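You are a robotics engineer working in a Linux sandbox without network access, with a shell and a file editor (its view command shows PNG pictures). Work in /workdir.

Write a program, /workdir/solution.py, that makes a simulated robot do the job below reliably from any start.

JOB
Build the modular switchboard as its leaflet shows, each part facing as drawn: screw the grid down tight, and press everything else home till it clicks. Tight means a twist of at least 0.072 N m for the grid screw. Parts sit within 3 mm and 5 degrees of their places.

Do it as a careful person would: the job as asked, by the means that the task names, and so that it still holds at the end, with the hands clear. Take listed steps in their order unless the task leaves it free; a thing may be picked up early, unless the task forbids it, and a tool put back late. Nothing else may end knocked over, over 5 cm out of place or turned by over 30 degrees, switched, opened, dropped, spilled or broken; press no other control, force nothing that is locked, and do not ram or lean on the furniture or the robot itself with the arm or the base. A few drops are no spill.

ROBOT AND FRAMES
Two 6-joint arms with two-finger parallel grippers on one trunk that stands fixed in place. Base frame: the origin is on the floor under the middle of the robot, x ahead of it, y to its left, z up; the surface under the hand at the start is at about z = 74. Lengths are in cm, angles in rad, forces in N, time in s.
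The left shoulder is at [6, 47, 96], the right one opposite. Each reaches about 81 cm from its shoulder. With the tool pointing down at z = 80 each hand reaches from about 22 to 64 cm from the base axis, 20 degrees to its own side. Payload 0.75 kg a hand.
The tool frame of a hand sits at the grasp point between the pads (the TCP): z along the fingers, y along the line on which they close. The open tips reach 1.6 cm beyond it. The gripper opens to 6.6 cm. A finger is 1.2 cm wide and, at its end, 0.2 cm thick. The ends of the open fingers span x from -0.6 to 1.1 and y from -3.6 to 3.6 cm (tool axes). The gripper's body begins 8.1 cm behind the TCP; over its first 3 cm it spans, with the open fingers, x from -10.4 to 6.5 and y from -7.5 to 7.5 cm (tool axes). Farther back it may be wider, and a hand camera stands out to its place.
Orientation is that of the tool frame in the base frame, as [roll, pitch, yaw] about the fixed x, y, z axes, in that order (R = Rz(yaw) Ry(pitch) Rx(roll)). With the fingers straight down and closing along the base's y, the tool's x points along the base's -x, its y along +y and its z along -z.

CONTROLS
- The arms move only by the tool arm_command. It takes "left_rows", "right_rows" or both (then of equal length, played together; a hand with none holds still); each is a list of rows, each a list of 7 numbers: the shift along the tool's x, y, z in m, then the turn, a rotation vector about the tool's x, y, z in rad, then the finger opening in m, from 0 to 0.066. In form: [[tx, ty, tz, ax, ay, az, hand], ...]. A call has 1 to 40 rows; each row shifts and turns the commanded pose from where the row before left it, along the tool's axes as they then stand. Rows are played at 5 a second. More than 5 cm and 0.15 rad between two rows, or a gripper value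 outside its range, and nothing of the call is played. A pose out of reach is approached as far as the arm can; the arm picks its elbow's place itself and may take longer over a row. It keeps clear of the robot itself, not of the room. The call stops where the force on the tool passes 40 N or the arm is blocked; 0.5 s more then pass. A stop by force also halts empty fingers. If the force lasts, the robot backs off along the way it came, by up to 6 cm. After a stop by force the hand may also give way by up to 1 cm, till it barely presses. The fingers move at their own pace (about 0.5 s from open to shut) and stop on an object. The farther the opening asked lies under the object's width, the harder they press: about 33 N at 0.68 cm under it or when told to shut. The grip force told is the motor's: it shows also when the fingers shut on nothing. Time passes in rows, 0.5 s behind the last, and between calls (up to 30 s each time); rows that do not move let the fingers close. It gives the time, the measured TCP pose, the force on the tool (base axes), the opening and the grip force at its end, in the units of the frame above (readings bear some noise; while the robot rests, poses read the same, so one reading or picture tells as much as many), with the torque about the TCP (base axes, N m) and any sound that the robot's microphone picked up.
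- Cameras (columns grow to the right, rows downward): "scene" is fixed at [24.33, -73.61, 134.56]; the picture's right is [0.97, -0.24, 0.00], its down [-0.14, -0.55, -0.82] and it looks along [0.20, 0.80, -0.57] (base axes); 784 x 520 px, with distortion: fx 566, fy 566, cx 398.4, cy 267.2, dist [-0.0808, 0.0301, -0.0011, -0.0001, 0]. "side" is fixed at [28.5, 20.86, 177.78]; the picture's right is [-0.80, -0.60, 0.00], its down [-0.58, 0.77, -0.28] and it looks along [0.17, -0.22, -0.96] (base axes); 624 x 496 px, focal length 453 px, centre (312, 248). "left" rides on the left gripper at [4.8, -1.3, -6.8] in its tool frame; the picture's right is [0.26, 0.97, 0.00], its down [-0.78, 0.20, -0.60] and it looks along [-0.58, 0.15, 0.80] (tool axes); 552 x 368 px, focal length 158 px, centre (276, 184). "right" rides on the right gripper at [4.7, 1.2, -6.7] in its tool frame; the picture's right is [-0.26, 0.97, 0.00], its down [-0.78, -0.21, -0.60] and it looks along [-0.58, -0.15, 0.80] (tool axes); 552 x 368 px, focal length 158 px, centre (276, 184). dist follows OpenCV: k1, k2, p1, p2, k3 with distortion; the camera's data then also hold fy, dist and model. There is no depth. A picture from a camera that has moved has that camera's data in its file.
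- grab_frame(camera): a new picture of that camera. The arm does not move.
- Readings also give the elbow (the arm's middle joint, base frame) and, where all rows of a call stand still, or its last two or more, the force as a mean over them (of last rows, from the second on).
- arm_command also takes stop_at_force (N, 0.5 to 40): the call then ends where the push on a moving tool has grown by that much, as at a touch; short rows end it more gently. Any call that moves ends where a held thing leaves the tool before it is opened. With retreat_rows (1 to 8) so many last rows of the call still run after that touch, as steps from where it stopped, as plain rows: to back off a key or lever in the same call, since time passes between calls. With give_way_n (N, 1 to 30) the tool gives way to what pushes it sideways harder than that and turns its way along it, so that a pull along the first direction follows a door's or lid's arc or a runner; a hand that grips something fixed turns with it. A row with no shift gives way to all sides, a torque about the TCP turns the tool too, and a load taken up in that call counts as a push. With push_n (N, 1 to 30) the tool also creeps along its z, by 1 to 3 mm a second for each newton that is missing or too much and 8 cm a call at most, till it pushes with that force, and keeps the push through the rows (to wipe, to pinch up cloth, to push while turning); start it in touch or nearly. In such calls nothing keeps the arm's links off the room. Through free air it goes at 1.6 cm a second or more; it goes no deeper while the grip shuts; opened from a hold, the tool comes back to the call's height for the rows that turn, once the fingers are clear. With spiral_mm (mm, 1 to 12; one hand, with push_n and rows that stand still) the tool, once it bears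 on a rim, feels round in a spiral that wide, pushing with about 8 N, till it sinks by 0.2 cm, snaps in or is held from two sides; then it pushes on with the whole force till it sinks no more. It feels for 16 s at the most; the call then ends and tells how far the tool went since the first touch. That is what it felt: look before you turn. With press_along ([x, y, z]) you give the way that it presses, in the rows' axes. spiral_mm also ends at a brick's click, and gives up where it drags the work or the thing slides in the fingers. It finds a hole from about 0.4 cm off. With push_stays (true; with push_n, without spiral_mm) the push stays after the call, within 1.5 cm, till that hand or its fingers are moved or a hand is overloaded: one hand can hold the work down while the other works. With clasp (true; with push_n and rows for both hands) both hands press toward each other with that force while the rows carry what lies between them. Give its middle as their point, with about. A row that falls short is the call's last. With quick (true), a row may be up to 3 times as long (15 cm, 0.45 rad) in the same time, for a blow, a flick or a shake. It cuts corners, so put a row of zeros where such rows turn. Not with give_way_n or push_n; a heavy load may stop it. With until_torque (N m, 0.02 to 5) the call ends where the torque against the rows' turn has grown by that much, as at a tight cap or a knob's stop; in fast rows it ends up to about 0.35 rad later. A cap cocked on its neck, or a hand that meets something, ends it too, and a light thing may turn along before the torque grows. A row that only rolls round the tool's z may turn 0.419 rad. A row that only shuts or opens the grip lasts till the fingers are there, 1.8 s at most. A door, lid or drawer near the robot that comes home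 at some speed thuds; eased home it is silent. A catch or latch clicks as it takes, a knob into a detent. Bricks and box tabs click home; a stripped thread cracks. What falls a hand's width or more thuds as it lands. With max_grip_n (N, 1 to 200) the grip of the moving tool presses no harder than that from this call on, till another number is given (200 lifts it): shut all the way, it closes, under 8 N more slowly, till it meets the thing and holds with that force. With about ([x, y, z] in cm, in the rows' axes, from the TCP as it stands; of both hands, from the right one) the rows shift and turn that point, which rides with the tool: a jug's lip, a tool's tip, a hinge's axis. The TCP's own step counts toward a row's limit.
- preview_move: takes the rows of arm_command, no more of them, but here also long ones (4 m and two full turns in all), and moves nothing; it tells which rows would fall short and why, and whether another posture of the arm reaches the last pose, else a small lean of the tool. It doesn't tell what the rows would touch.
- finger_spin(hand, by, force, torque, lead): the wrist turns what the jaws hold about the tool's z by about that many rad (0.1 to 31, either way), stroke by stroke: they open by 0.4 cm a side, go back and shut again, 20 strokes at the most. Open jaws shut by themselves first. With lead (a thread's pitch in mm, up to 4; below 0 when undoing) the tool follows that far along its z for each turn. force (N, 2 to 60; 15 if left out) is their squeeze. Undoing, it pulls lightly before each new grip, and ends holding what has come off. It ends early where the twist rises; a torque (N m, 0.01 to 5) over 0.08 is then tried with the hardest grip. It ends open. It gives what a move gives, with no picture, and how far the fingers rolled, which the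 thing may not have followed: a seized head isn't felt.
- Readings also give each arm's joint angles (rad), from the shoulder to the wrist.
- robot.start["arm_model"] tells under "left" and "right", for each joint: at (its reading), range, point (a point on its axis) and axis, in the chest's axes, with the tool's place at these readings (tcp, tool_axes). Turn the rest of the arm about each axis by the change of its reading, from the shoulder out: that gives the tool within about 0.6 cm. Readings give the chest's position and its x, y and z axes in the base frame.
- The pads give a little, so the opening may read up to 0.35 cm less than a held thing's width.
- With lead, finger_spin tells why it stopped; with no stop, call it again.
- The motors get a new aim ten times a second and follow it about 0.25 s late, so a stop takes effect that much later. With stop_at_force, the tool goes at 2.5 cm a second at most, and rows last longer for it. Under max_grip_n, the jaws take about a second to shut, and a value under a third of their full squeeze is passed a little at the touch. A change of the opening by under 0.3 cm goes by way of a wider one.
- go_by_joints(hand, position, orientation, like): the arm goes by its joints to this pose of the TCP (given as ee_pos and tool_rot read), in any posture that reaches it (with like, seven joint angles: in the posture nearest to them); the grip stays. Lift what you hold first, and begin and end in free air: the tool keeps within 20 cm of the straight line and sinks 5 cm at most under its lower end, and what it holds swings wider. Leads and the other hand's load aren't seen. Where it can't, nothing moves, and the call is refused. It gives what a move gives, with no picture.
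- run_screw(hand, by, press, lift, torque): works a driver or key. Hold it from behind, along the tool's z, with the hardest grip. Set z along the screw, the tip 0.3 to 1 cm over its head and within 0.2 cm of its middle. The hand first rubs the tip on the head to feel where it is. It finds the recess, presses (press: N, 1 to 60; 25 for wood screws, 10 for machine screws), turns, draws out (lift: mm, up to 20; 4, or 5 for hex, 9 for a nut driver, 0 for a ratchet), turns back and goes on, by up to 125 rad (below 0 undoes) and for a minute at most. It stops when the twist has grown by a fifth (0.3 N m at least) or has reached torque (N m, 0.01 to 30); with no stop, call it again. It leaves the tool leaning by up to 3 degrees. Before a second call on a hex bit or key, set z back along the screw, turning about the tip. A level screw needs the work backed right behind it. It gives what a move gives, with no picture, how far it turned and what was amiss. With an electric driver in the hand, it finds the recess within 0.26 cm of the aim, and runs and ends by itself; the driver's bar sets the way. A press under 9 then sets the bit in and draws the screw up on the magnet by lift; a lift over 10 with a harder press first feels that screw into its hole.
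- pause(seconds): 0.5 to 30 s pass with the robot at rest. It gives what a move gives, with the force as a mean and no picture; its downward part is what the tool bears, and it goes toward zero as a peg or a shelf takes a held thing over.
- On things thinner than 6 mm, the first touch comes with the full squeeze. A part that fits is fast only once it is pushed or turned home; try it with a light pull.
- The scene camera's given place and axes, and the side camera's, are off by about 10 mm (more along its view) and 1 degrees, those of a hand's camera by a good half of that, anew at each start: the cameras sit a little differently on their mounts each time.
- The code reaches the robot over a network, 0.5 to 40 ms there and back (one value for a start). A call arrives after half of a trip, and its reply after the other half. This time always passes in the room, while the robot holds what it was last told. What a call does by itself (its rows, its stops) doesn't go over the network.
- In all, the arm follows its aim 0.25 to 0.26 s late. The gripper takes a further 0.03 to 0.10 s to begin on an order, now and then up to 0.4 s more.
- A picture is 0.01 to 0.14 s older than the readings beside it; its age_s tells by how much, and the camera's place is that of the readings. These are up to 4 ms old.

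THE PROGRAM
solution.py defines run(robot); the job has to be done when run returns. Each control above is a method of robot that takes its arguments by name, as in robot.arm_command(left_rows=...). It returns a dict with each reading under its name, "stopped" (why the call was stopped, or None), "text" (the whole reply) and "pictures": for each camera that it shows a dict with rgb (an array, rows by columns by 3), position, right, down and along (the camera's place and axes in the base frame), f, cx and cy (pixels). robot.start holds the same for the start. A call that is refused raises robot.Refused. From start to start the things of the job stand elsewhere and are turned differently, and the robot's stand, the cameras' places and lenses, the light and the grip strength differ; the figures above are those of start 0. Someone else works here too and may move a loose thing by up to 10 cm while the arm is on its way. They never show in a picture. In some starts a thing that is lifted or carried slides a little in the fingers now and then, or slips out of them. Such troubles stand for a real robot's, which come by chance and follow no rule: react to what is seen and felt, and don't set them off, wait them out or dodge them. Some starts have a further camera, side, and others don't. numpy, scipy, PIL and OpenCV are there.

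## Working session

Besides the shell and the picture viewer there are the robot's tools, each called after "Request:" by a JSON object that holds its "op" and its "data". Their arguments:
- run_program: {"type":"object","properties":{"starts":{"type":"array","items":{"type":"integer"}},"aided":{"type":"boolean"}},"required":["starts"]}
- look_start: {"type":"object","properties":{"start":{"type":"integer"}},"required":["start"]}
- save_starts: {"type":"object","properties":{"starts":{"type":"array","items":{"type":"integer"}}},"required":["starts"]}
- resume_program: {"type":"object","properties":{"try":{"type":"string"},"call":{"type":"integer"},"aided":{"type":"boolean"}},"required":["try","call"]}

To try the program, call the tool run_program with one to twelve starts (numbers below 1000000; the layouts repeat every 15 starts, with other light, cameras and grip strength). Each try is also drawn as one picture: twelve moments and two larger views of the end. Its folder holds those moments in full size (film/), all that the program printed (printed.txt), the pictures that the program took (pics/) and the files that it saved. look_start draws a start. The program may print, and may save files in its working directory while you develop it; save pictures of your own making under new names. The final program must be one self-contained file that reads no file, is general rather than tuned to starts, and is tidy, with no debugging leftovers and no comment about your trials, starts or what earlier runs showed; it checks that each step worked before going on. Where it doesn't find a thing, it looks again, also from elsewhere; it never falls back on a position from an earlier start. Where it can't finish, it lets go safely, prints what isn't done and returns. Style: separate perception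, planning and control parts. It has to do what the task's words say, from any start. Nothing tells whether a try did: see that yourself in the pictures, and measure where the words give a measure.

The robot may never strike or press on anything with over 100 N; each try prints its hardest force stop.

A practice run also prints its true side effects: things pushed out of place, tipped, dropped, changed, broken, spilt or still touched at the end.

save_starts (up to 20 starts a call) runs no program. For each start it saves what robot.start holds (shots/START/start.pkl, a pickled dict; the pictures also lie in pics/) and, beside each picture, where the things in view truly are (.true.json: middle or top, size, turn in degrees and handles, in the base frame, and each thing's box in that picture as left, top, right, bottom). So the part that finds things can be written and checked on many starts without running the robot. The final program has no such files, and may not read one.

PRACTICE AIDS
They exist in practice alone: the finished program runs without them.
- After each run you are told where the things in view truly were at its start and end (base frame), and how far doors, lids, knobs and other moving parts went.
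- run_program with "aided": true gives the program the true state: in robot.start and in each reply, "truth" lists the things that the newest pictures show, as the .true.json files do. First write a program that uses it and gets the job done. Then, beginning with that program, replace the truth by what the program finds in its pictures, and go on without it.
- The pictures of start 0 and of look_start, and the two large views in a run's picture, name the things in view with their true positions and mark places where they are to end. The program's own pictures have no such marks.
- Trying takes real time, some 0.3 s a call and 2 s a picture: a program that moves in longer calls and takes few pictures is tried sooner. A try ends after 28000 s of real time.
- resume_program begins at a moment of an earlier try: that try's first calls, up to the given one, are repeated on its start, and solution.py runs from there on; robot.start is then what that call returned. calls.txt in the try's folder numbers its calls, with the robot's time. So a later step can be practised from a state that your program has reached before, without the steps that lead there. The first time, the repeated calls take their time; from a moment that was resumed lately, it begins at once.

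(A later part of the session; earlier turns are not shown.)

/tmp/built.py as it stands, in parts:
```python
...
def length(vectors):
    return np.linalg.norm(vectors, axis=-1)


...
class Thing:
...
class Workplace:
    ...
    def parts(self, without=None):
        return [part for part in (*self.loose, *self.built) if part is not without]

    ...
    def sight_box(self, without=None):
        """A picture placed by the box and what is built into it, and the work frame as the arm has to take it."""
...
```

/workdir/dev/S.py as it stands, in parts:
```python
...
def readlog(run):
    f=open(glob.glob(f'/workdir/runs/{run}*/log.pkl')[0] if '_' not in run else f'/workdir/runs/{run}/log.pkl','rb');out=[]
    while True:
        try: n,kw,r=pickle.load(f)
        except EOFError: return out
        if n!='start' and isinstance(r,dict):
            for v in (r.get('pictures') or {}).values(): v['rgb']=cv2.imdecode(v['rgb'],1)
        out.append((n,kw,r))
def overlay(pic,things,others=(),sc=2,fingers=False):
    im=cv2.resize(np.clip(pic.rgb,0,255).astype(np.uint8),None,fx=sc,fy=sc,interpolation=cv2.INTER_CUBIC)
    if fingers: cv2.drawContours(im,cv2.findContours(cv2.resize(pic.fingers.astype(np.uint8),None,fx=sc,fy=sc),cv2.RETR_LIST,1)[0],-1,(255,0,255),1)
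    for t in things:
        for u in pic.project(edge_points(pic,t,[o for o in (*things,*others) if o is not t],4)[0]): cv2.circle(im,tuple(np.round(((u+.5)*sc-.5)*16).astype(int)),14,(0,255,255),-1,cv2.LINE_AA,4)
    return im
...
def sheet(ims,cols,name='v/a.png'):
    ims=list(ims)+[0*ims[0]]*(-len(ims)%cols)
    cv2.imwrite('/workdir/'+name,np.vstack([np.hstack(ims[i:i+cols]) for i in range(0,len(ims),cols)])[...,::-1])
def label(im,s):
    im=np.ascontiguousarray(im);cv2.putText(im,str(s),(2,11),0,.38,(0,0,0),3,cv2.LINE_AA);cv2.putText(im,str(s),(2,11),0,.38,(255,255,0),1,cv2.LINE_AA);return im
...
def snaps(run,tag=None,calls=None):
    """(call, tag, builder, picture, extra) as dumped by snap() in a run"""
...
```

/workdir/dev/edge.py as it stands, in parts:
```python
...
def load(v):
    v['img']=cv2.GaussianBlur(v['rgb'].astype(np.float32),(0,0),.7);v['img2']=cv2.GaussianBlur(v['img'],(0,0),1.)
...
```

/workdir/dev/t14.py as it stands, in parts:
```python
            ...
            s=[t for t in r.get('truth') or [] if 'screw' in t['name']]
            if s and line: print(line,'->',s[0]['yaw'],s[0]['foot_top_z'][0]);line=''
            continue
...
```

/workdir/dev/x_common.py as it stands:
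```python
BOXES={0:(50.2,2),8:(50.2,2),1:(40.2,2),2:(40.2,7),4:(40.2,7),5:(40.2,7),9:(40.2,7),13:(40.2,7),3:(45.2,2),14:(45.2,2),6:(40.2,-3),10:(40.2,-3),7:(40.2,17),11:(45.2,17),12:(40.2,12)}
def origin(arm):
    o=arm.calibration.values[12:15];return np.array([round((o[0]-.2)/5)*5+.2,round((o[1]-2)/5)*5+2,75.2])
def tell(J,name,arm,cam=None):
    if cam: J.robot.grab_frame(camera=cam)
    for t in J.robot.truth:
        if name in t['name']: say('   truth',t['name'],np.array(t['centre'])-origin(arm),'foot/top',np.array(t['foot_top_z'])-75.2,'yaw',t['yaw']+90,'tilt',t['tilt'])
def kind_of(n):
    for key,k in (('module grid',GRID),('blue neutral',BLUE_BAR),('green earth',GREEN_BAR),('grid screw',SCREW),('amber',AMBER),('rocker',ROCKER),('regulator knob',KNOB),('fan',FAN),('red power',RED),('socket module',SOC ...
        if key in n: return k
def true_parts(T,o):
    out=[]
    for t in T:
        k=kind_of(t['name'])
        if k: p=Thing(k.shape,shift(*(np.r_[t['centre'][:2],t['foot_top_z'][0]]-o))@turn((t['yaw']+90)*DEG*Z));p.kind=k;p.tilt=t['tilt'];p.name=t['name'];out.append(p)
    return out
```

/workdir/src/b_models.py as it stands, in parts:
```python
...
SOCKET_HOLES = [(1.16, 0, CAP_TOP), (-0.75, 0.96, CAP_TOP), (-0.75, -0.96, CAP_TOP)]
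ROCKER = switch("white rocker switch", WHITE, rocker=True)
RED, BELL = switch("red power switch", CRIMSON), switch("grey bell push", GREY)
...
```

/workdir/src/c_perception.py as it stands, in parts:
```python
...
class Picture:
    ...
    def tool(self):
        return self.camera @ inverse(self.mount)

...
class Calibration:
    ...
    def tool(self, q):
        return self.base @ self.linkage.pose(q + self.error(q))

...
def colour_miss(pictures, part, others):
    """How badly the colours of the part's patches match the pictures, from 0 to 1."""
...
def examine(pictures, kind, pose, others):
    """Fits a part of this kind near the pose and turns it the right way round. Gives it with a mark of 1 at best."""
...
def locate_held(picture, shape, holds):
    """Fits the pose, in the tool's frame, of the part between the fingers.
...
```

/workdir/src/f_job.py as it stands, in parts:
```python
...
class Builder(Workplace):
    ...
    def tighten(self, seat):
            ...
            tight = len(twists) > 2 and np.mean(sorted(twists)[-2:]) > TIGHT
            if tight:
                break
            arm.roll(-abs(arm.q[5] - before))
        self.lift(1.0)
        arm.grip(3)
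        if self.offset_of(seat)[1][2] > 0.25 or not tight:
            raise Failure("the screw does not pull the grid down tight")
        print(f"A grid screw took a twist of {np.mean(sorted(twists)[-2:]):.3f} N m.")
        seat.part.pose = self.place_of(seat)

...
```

View /workdir/v/a.png

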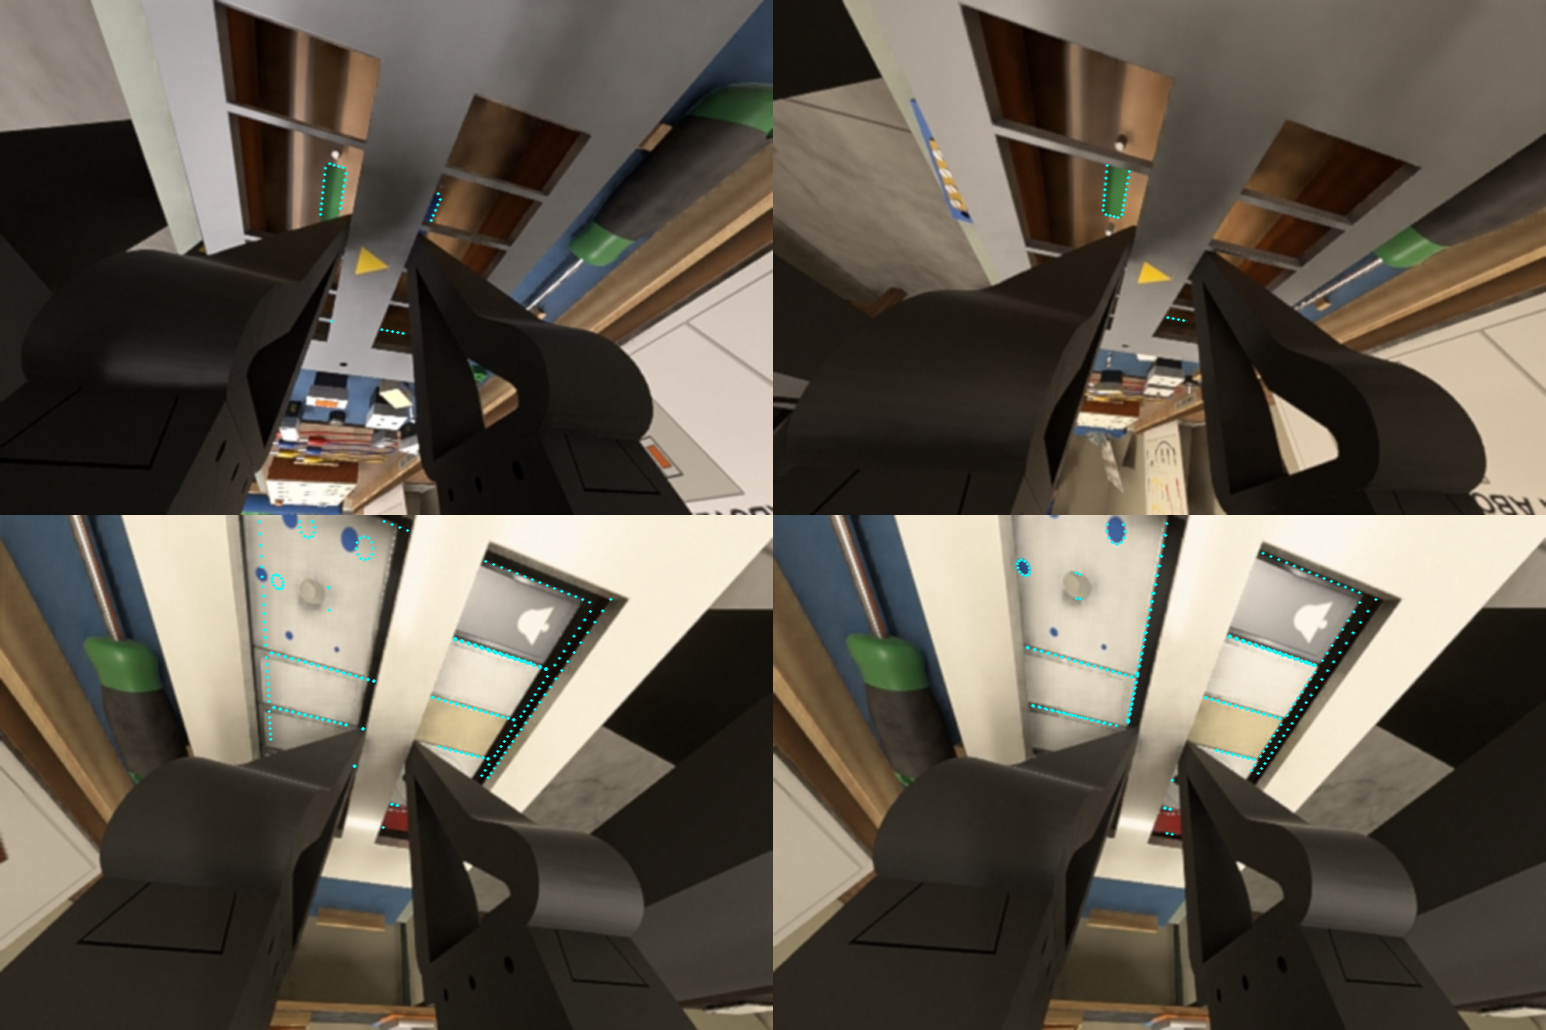

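```bash
cd /workdir && cat > dev/moves.py <<'EOF'
from dev.S import *
for run in sys.argv[1:]:
    f=open(f'/workdir/runs/{run}/log.pkl','rb');known=[];i=-1;print('==',run)
    while True:
        try: n,kw,r=pickle.load(f)
        except EOFError: break
        i+=1
        if isinstance(r,str): continue
        for t in r.get('truth') or []:
            same=[k for k in known if k['name']==t['name']]
            m=[k for k in same if length(np.subtract(k['centre'],t['centre']))<.35 and abs((k['yaw']-t['yaw']+180)%360-180)<6]
            if m: m[0]['last']=i;continue
            if t['foot_top_z'][0]>75.75 and t['name'] not in('grey module grid','white cover plate') or t['foot_top_z'][0]>77.5: continue
            t['last']=i;known.append(t)
            if len(same)>={'white rocker switch':4,'grid screw':2}.get(t['name'],1): print(i,t['name'],t['centre'],t['yaw'],t['tilt'],'|',[(k['centre'][:2],k['yaw'],k['last']) for k in same if k['last']<i and length(np.subtract(k['centre'],t['centre']))<12])
EOF
python3 -m dev.moves 037_start11 037_start12 037_start2 037_start7 037_start4; grep -v " look " runs/037_start11/say.txt | sed -n '/SEAT 1/,$p' | grep -v align | cut -c1-150; python3 -m dev.calls 037_start2 630-630 650-650 | cut -c100-
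```

```text
== 037_start11
[184] SEAT 1 green earth bar call 183 t 257.3
[184] PLAN white rocker switch [-7.69 -17.03 0.03] y-0.1 t0.1 left 5.18 [-10.6 8.5 0. ] y90.0 t0.0 tool [-7.69 -17.25 4.19] y-90.1 t5.9 [-10.38 8.5 4.
[187] confirm white rocker switch 1.11 <6 1 -2|0.1 0.1 0.1> 12.0
[190] confirm white rocker switch 1.1 <-4 -1 -2|-0.1 0.0 -0.0> 12.0
[192] at <6 7 -10|0.3 -0.1 -0.1> [4.8 -6.8 -2.7]
[195] held 67 70 <-1 -1 -5|0.1 -0.6 0.0> w 4.39
[202] set down <8 -8 2|-0.2 -0.1 0.1> [-0.4 -0.1 4.7]
[204] PLAN socket [ 8.04 -27.54 0.02] y0.0 t0.1 right 6.03 [-1.6 -29. 0. ] y0.0 t0.0 tool [ 8.14 -27.53 4.2 ] y0.1 t12.0 [-1.5 -29. 4.18] y-0.0 t12.0
[209] confirm socket 0.91 <4 -1 0|0.1 -0.2 -0.1> 0.0
[212] confirm socket 0.9 <-0 1 1|0.1 -0.1 -0.0> 0.0
[214] at <-0 7 -2|0.3 0.1 -0.3> [-6.9 -5.1 1.5]
[217] held 105 116 <-9 -2 -1|0.1 -0.1 -0.5> w 4.35
[224] set down <6 6 7|0.1 -0.2 -0.0> [-4.1 -5.7 3.1]
[226] PLAN green earth bar [17.11 -20.52 0.05] y0.3 t0.3 right 22.25 [-10.6 -20. 0. ] y0.0 t0.0 tool [16.87 -23.17 1.91] y60.3 t42.3 [-10.6 -22.7 1.87
[229] confirm green earth bar 0.95 <3 19 5|0.3 0.0 0.3> 0.0
[232] confirm green earth bar 1.07 <-3 -1 4|-0.1 -0.1 0.4> 0.0
[234] at <5 0 11|0.1 -0.3 0.1> [-2.1 -1. 1.4]
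[237] held 53 62 <-14 -0 -7|0.1 0.0 0.1> w 1.72
[244] set down <12 11 23|0.4 -0.3 -0.2> [-4. -6. 9.1]
[246] PLAN green earth bar [-10.6 -20. 0. ] y0.0 t0.0 left 0.72 True tool [-10.6 -17.46 1.93] y90.0 t0.0 [-3. 2.54 2.69] y90.0 t0.0
[251] confirm green earth bar 0.74 <8 -10 -1|0.1 0.1 1.8> 0.0
[254] confirm green earth bar 0.56 <-2 3 -0|0.2 0.2 -0.0> 0.0
[254] FAILURE the green earth bar is not where it was
[260] found green earth bar [-10.59 -19.6 0.01] y1.9 t0.1 1.09 0.0
[260] PLAN green earth bar [-10.59 -19.6 0.01] y1.9 t0.1 left 0.61 True tool [-10.67 -17.07 1.95] y91.9 t0.1 [-3. 2.54 2.69] y90.0 t0.0
[263] confirm green earth bar 0.91 <3 -3 1|0.2 0.1 -0.1> 0.0
[266] confirm green earth bar 0.82 <3 3 3|0.3 0.2 -0.1> 0.0
[268] at <-11 10 -12|0.2 0.2 0.1> [-0.1 0.1 0.9]
[271] held 134 158 <2 0 -1|-0.2 -0.1 -0.2> w 1.68
[288] lower 0.1 <-5 1 11|0.3 0.1 0.1> [0.4 0.8 3.7]
[289] ! w 1.68 heard: snap
[289] lower 0.05 <-4 -0 4|-0.1 0.0 0.0> [3.2 -2.6 3. ]
[292] offset [(111, 128), (111, 128), (112, 129)] <-6 -1 4|0.1 0.4 -0.4>
[292] SEAT 2 module grid call 291 t 410.0
[292] PLAN module grid [-4.02 27.05 2.29] y0.1 t0.2 left 0.0 True tool [-4.03 28.51 3.53] y90.1 t0.2 [0. 1.46 5.33] y90.0 t0.0
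[295] confirm module grid 1.13 <-2 -5 0|-0.1 0.4 -0.0> 0.0
[298] confirm module grid 1.07 <3 3 0|-0.0 0.0 -0.0> 0.0
[300] at <1 0 1|0.1 -0.1 0.2> [-4.2 0.3 0.4]
[303] held 251 264 <-1 -1 -0|0.0 -0.0 0.1> w 2.62
[316] lower 0.2 <19 -10 64|-0.4 -0.6 0.2> [-3.9 2.7 6. ]
[317] ! w 2.62 the left tool went since the first touch: [-0.43, 0.02, -0.76] stopped in row 3 (left hand): it sank and bears again, or is held from t
[317] spiral <-25 -5 -9|-0.3 0.3 0.2> [-3. 1.6 0.7]
[319] lower -0.05 <-0 3 -4|0.1 0.0 0.1> [2.2 -1.8 -3.5]
[322] offset [(257, 260), (211, 261), (111, 267)] <-2 -7 4|0.0 0.1 0.1>
[322] SEAT 3 grid screw call 321 t 445.8
[322] PLAN grid screw [-13.88 -16.44 -1.21] y0.0 t0.0 left 1.18 True tool [-13.88 -16.1 1.62] y90.0 t0.0 [-0.01 -8.73 6.48] y90.1 t0.0
[325] confirm grid screw 0.54 <-3 7 0|-0.0 -0.0 0.0> 0.0
[325] FAILURE the grid screw is not where it was
[325] PLAN grid screw [-13.62 -34.88 -1.21] y0.0 t0.0 right 7.1 True tool [-13.82 -34.54 1.61] y-60.0 t36.0 [-0.2 -9.41 6.46] y60.1 t36.0
[330] confirm grid screw 0.71 <-3 -9 0|0.0 -0.0 0.0> 0.0
[333] confirm grid screw 0.75 <8 -10 1|0.0 0.0 0.0> 0.0
[335] at <1 3 2|-0.0 -0.1 -0.1> [1.6 3.9 -3.9]
[338] held 29 40 <-5 0 -1|0.0 -0.1 -0.0> w 0.8
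[355] lower 0.7 <-3 -0 86|-0.1 0.1 0.1> [-4.9 -6.6 4.7]
[356] lower 0.4 <3 2 45|0.1 -0.0 0.0> [0.1 0.2 2.2]
[360] offset [(21, 26), (27, 28), (13, 30), (21, 40)] <1 -0 48|0.0 0.0 -0.0>
[374] stroke [-0. 0.01 0.08] 5.19 False w 0.78 1.0 [6] 0.0
[384] stroke [-0.02 -0.02 -0.02] 5.2 False w 0.78 6.5 [1] 0.0
[395] stroke [0.02 -0.07 0.01] 5.2 False w 0.78 -0.2 [-2] 0.0
[404] stroke [-0.04 -0.01 0.04] 5.19 False w 0.78 6.8 [4] 0.0
[416] stroke [0.04 -0.04 0.04] 5.19 False w 0.78 -0.3 [1] 0.0
[425] stroke [-0.03 -0.04 -0.01] 5.19 False w 0.8 4.5 [5] 0.0
[436] stroke [0.09 0.01 -0.02] 5.19 False w 0.78 1.0 [1] 0.0
[445] stroke [0.03 0.06 0.02] 3.28 True w 0.75 0.9 [-7] 0.0
[462] Traceback (most recent call last): File "solution.py", line 1990, in run try: globals().get('experiment',_run)(R) ~~~~~~~~~~~~~~~~~~~~~~~~~~~~~~
[462] END clock 638.5 real 812.71 cpu 62.23
08557362296], 'spiral_mm': 3} [40.07, 7.92, 82.98] [ 0.86  0.74  1.21 -0.03  1.23  2.43] [-5.7, 6.7, 4.6] 1.94 ['the left tool went since the first touch: [-0.01, 0.13, -0.04]']
75279738852], 'spiral_mm': 3} [40.42, 7.57, 82.73] [ 0.87  0.76  1.18 -0.04  1.23  2.43] [3.8, -1.7, 8.9] 1.94 ['the left tool went since the first touch: [-0.05, -0.24, 0.0]']Traceback (most recent call last):
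  File "<frozen runpy>", line 203, in _run_module_as_main
  File "<frozen runpy>", line 88, in _run_code
  File "/workdir/dev/moves.py", line 13, in <module>
    if t['foot_top_z'][0]>75.75 and t['name'] not in('grey module grid','white cover plate') or t['foot_top_z'][0]>77.5: continue
       ~^^^^^^^^^^^^^^
KeyError: 'foot_top_z'
```

```bash
cd /workdir && sed -i "s/for t in r.get('truth') or \[\]:/for t in [t for t in r.get('truth') or [] if 'foot_top_z' in t]:/" dev/moves.py && python3 -m dev.moves 037_start12 037_start2 037_start7 037_start4; sed -i "s/if k: p=Thing/if k and 'foot_top_z' in t: p=Thing/" dev/x_common.py
cat > dev/show.py <<'EOF'
from dev.S import *
import dev.S as S;S._SAY[0]=''
ims=[];sc=1.0
for a in sys.argv[1:]:
    if ':' not in a: sc=float(a);continue
    run,c=a.split(':');done=set();cs=list(map(int,c.split(',')));got={}
    for i,t,J,p,x in snaps(run,None,cs):
        if i in done: continue
        done.add(i);L=J.arm.load
        if t=='confirm':
            m,s=examine([p],x.kind,x.pose,[J.box,*J.parts(x)]);im=overlay(p,[s or x],[J.box,*J.parts(x)],sc);txt=f'{m:.2f} col {colour_miss([p],s or x,[]):.2f}'
        elif t=='hold':
            f=locate_held(p,L.shape,J.arm.holds)[0];im=overlay(p,[Thing(L.shape,p.tool@f.pose)],[],sc);txt=f'{f.found}/{f.sought}'
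        else:
            try: q,_=J.sight_box(x)
            except Failure: q=p
            H=[Thing(L.shape,q.tool@L.pose)] if L else [];im=overlay(q,[J.box,*J.built]+H,[],sc);txt=f'{J.fit.found}/{J.fit.sought}' if J.fit else ''
        got[i]=label(im,f'{run} {i} {t} {txt}')
    LG=readlog(run)
    ims+=[got[i] if i in got else label(cv2.resize(list(LG[i][2]['pictures'].values())[0]['rgb'],None,fx=sc,fy=sc),i) for i in cs]
sheet(ims,min(len(ims),int(1660//ims[0].shape[1])))
EOF
python3 -m dev.show 037_start11:251,254,325,330 037_start12:161,235
```

```text
== 037_start12
147 blue neutral bar [52.6, -12.4, 75.9] -74.0 0 | [([52.2, -8.5], -90.0, 144)]
156 fan regulator [51.4, -18.8, 77.4] -122.0 0 | [([48.5, -19.7], -122.0, 155)]
170 blue neutral bar [34.3, -3.3, 76.3] -30.0 1 | []
171 blue neutral bar [34.1, -3.6, 76.0] -30.0 2 | [([34.3, -3.3], -30.0, 170)]
== 037_start2
== 037_start7
== 037_start4
```

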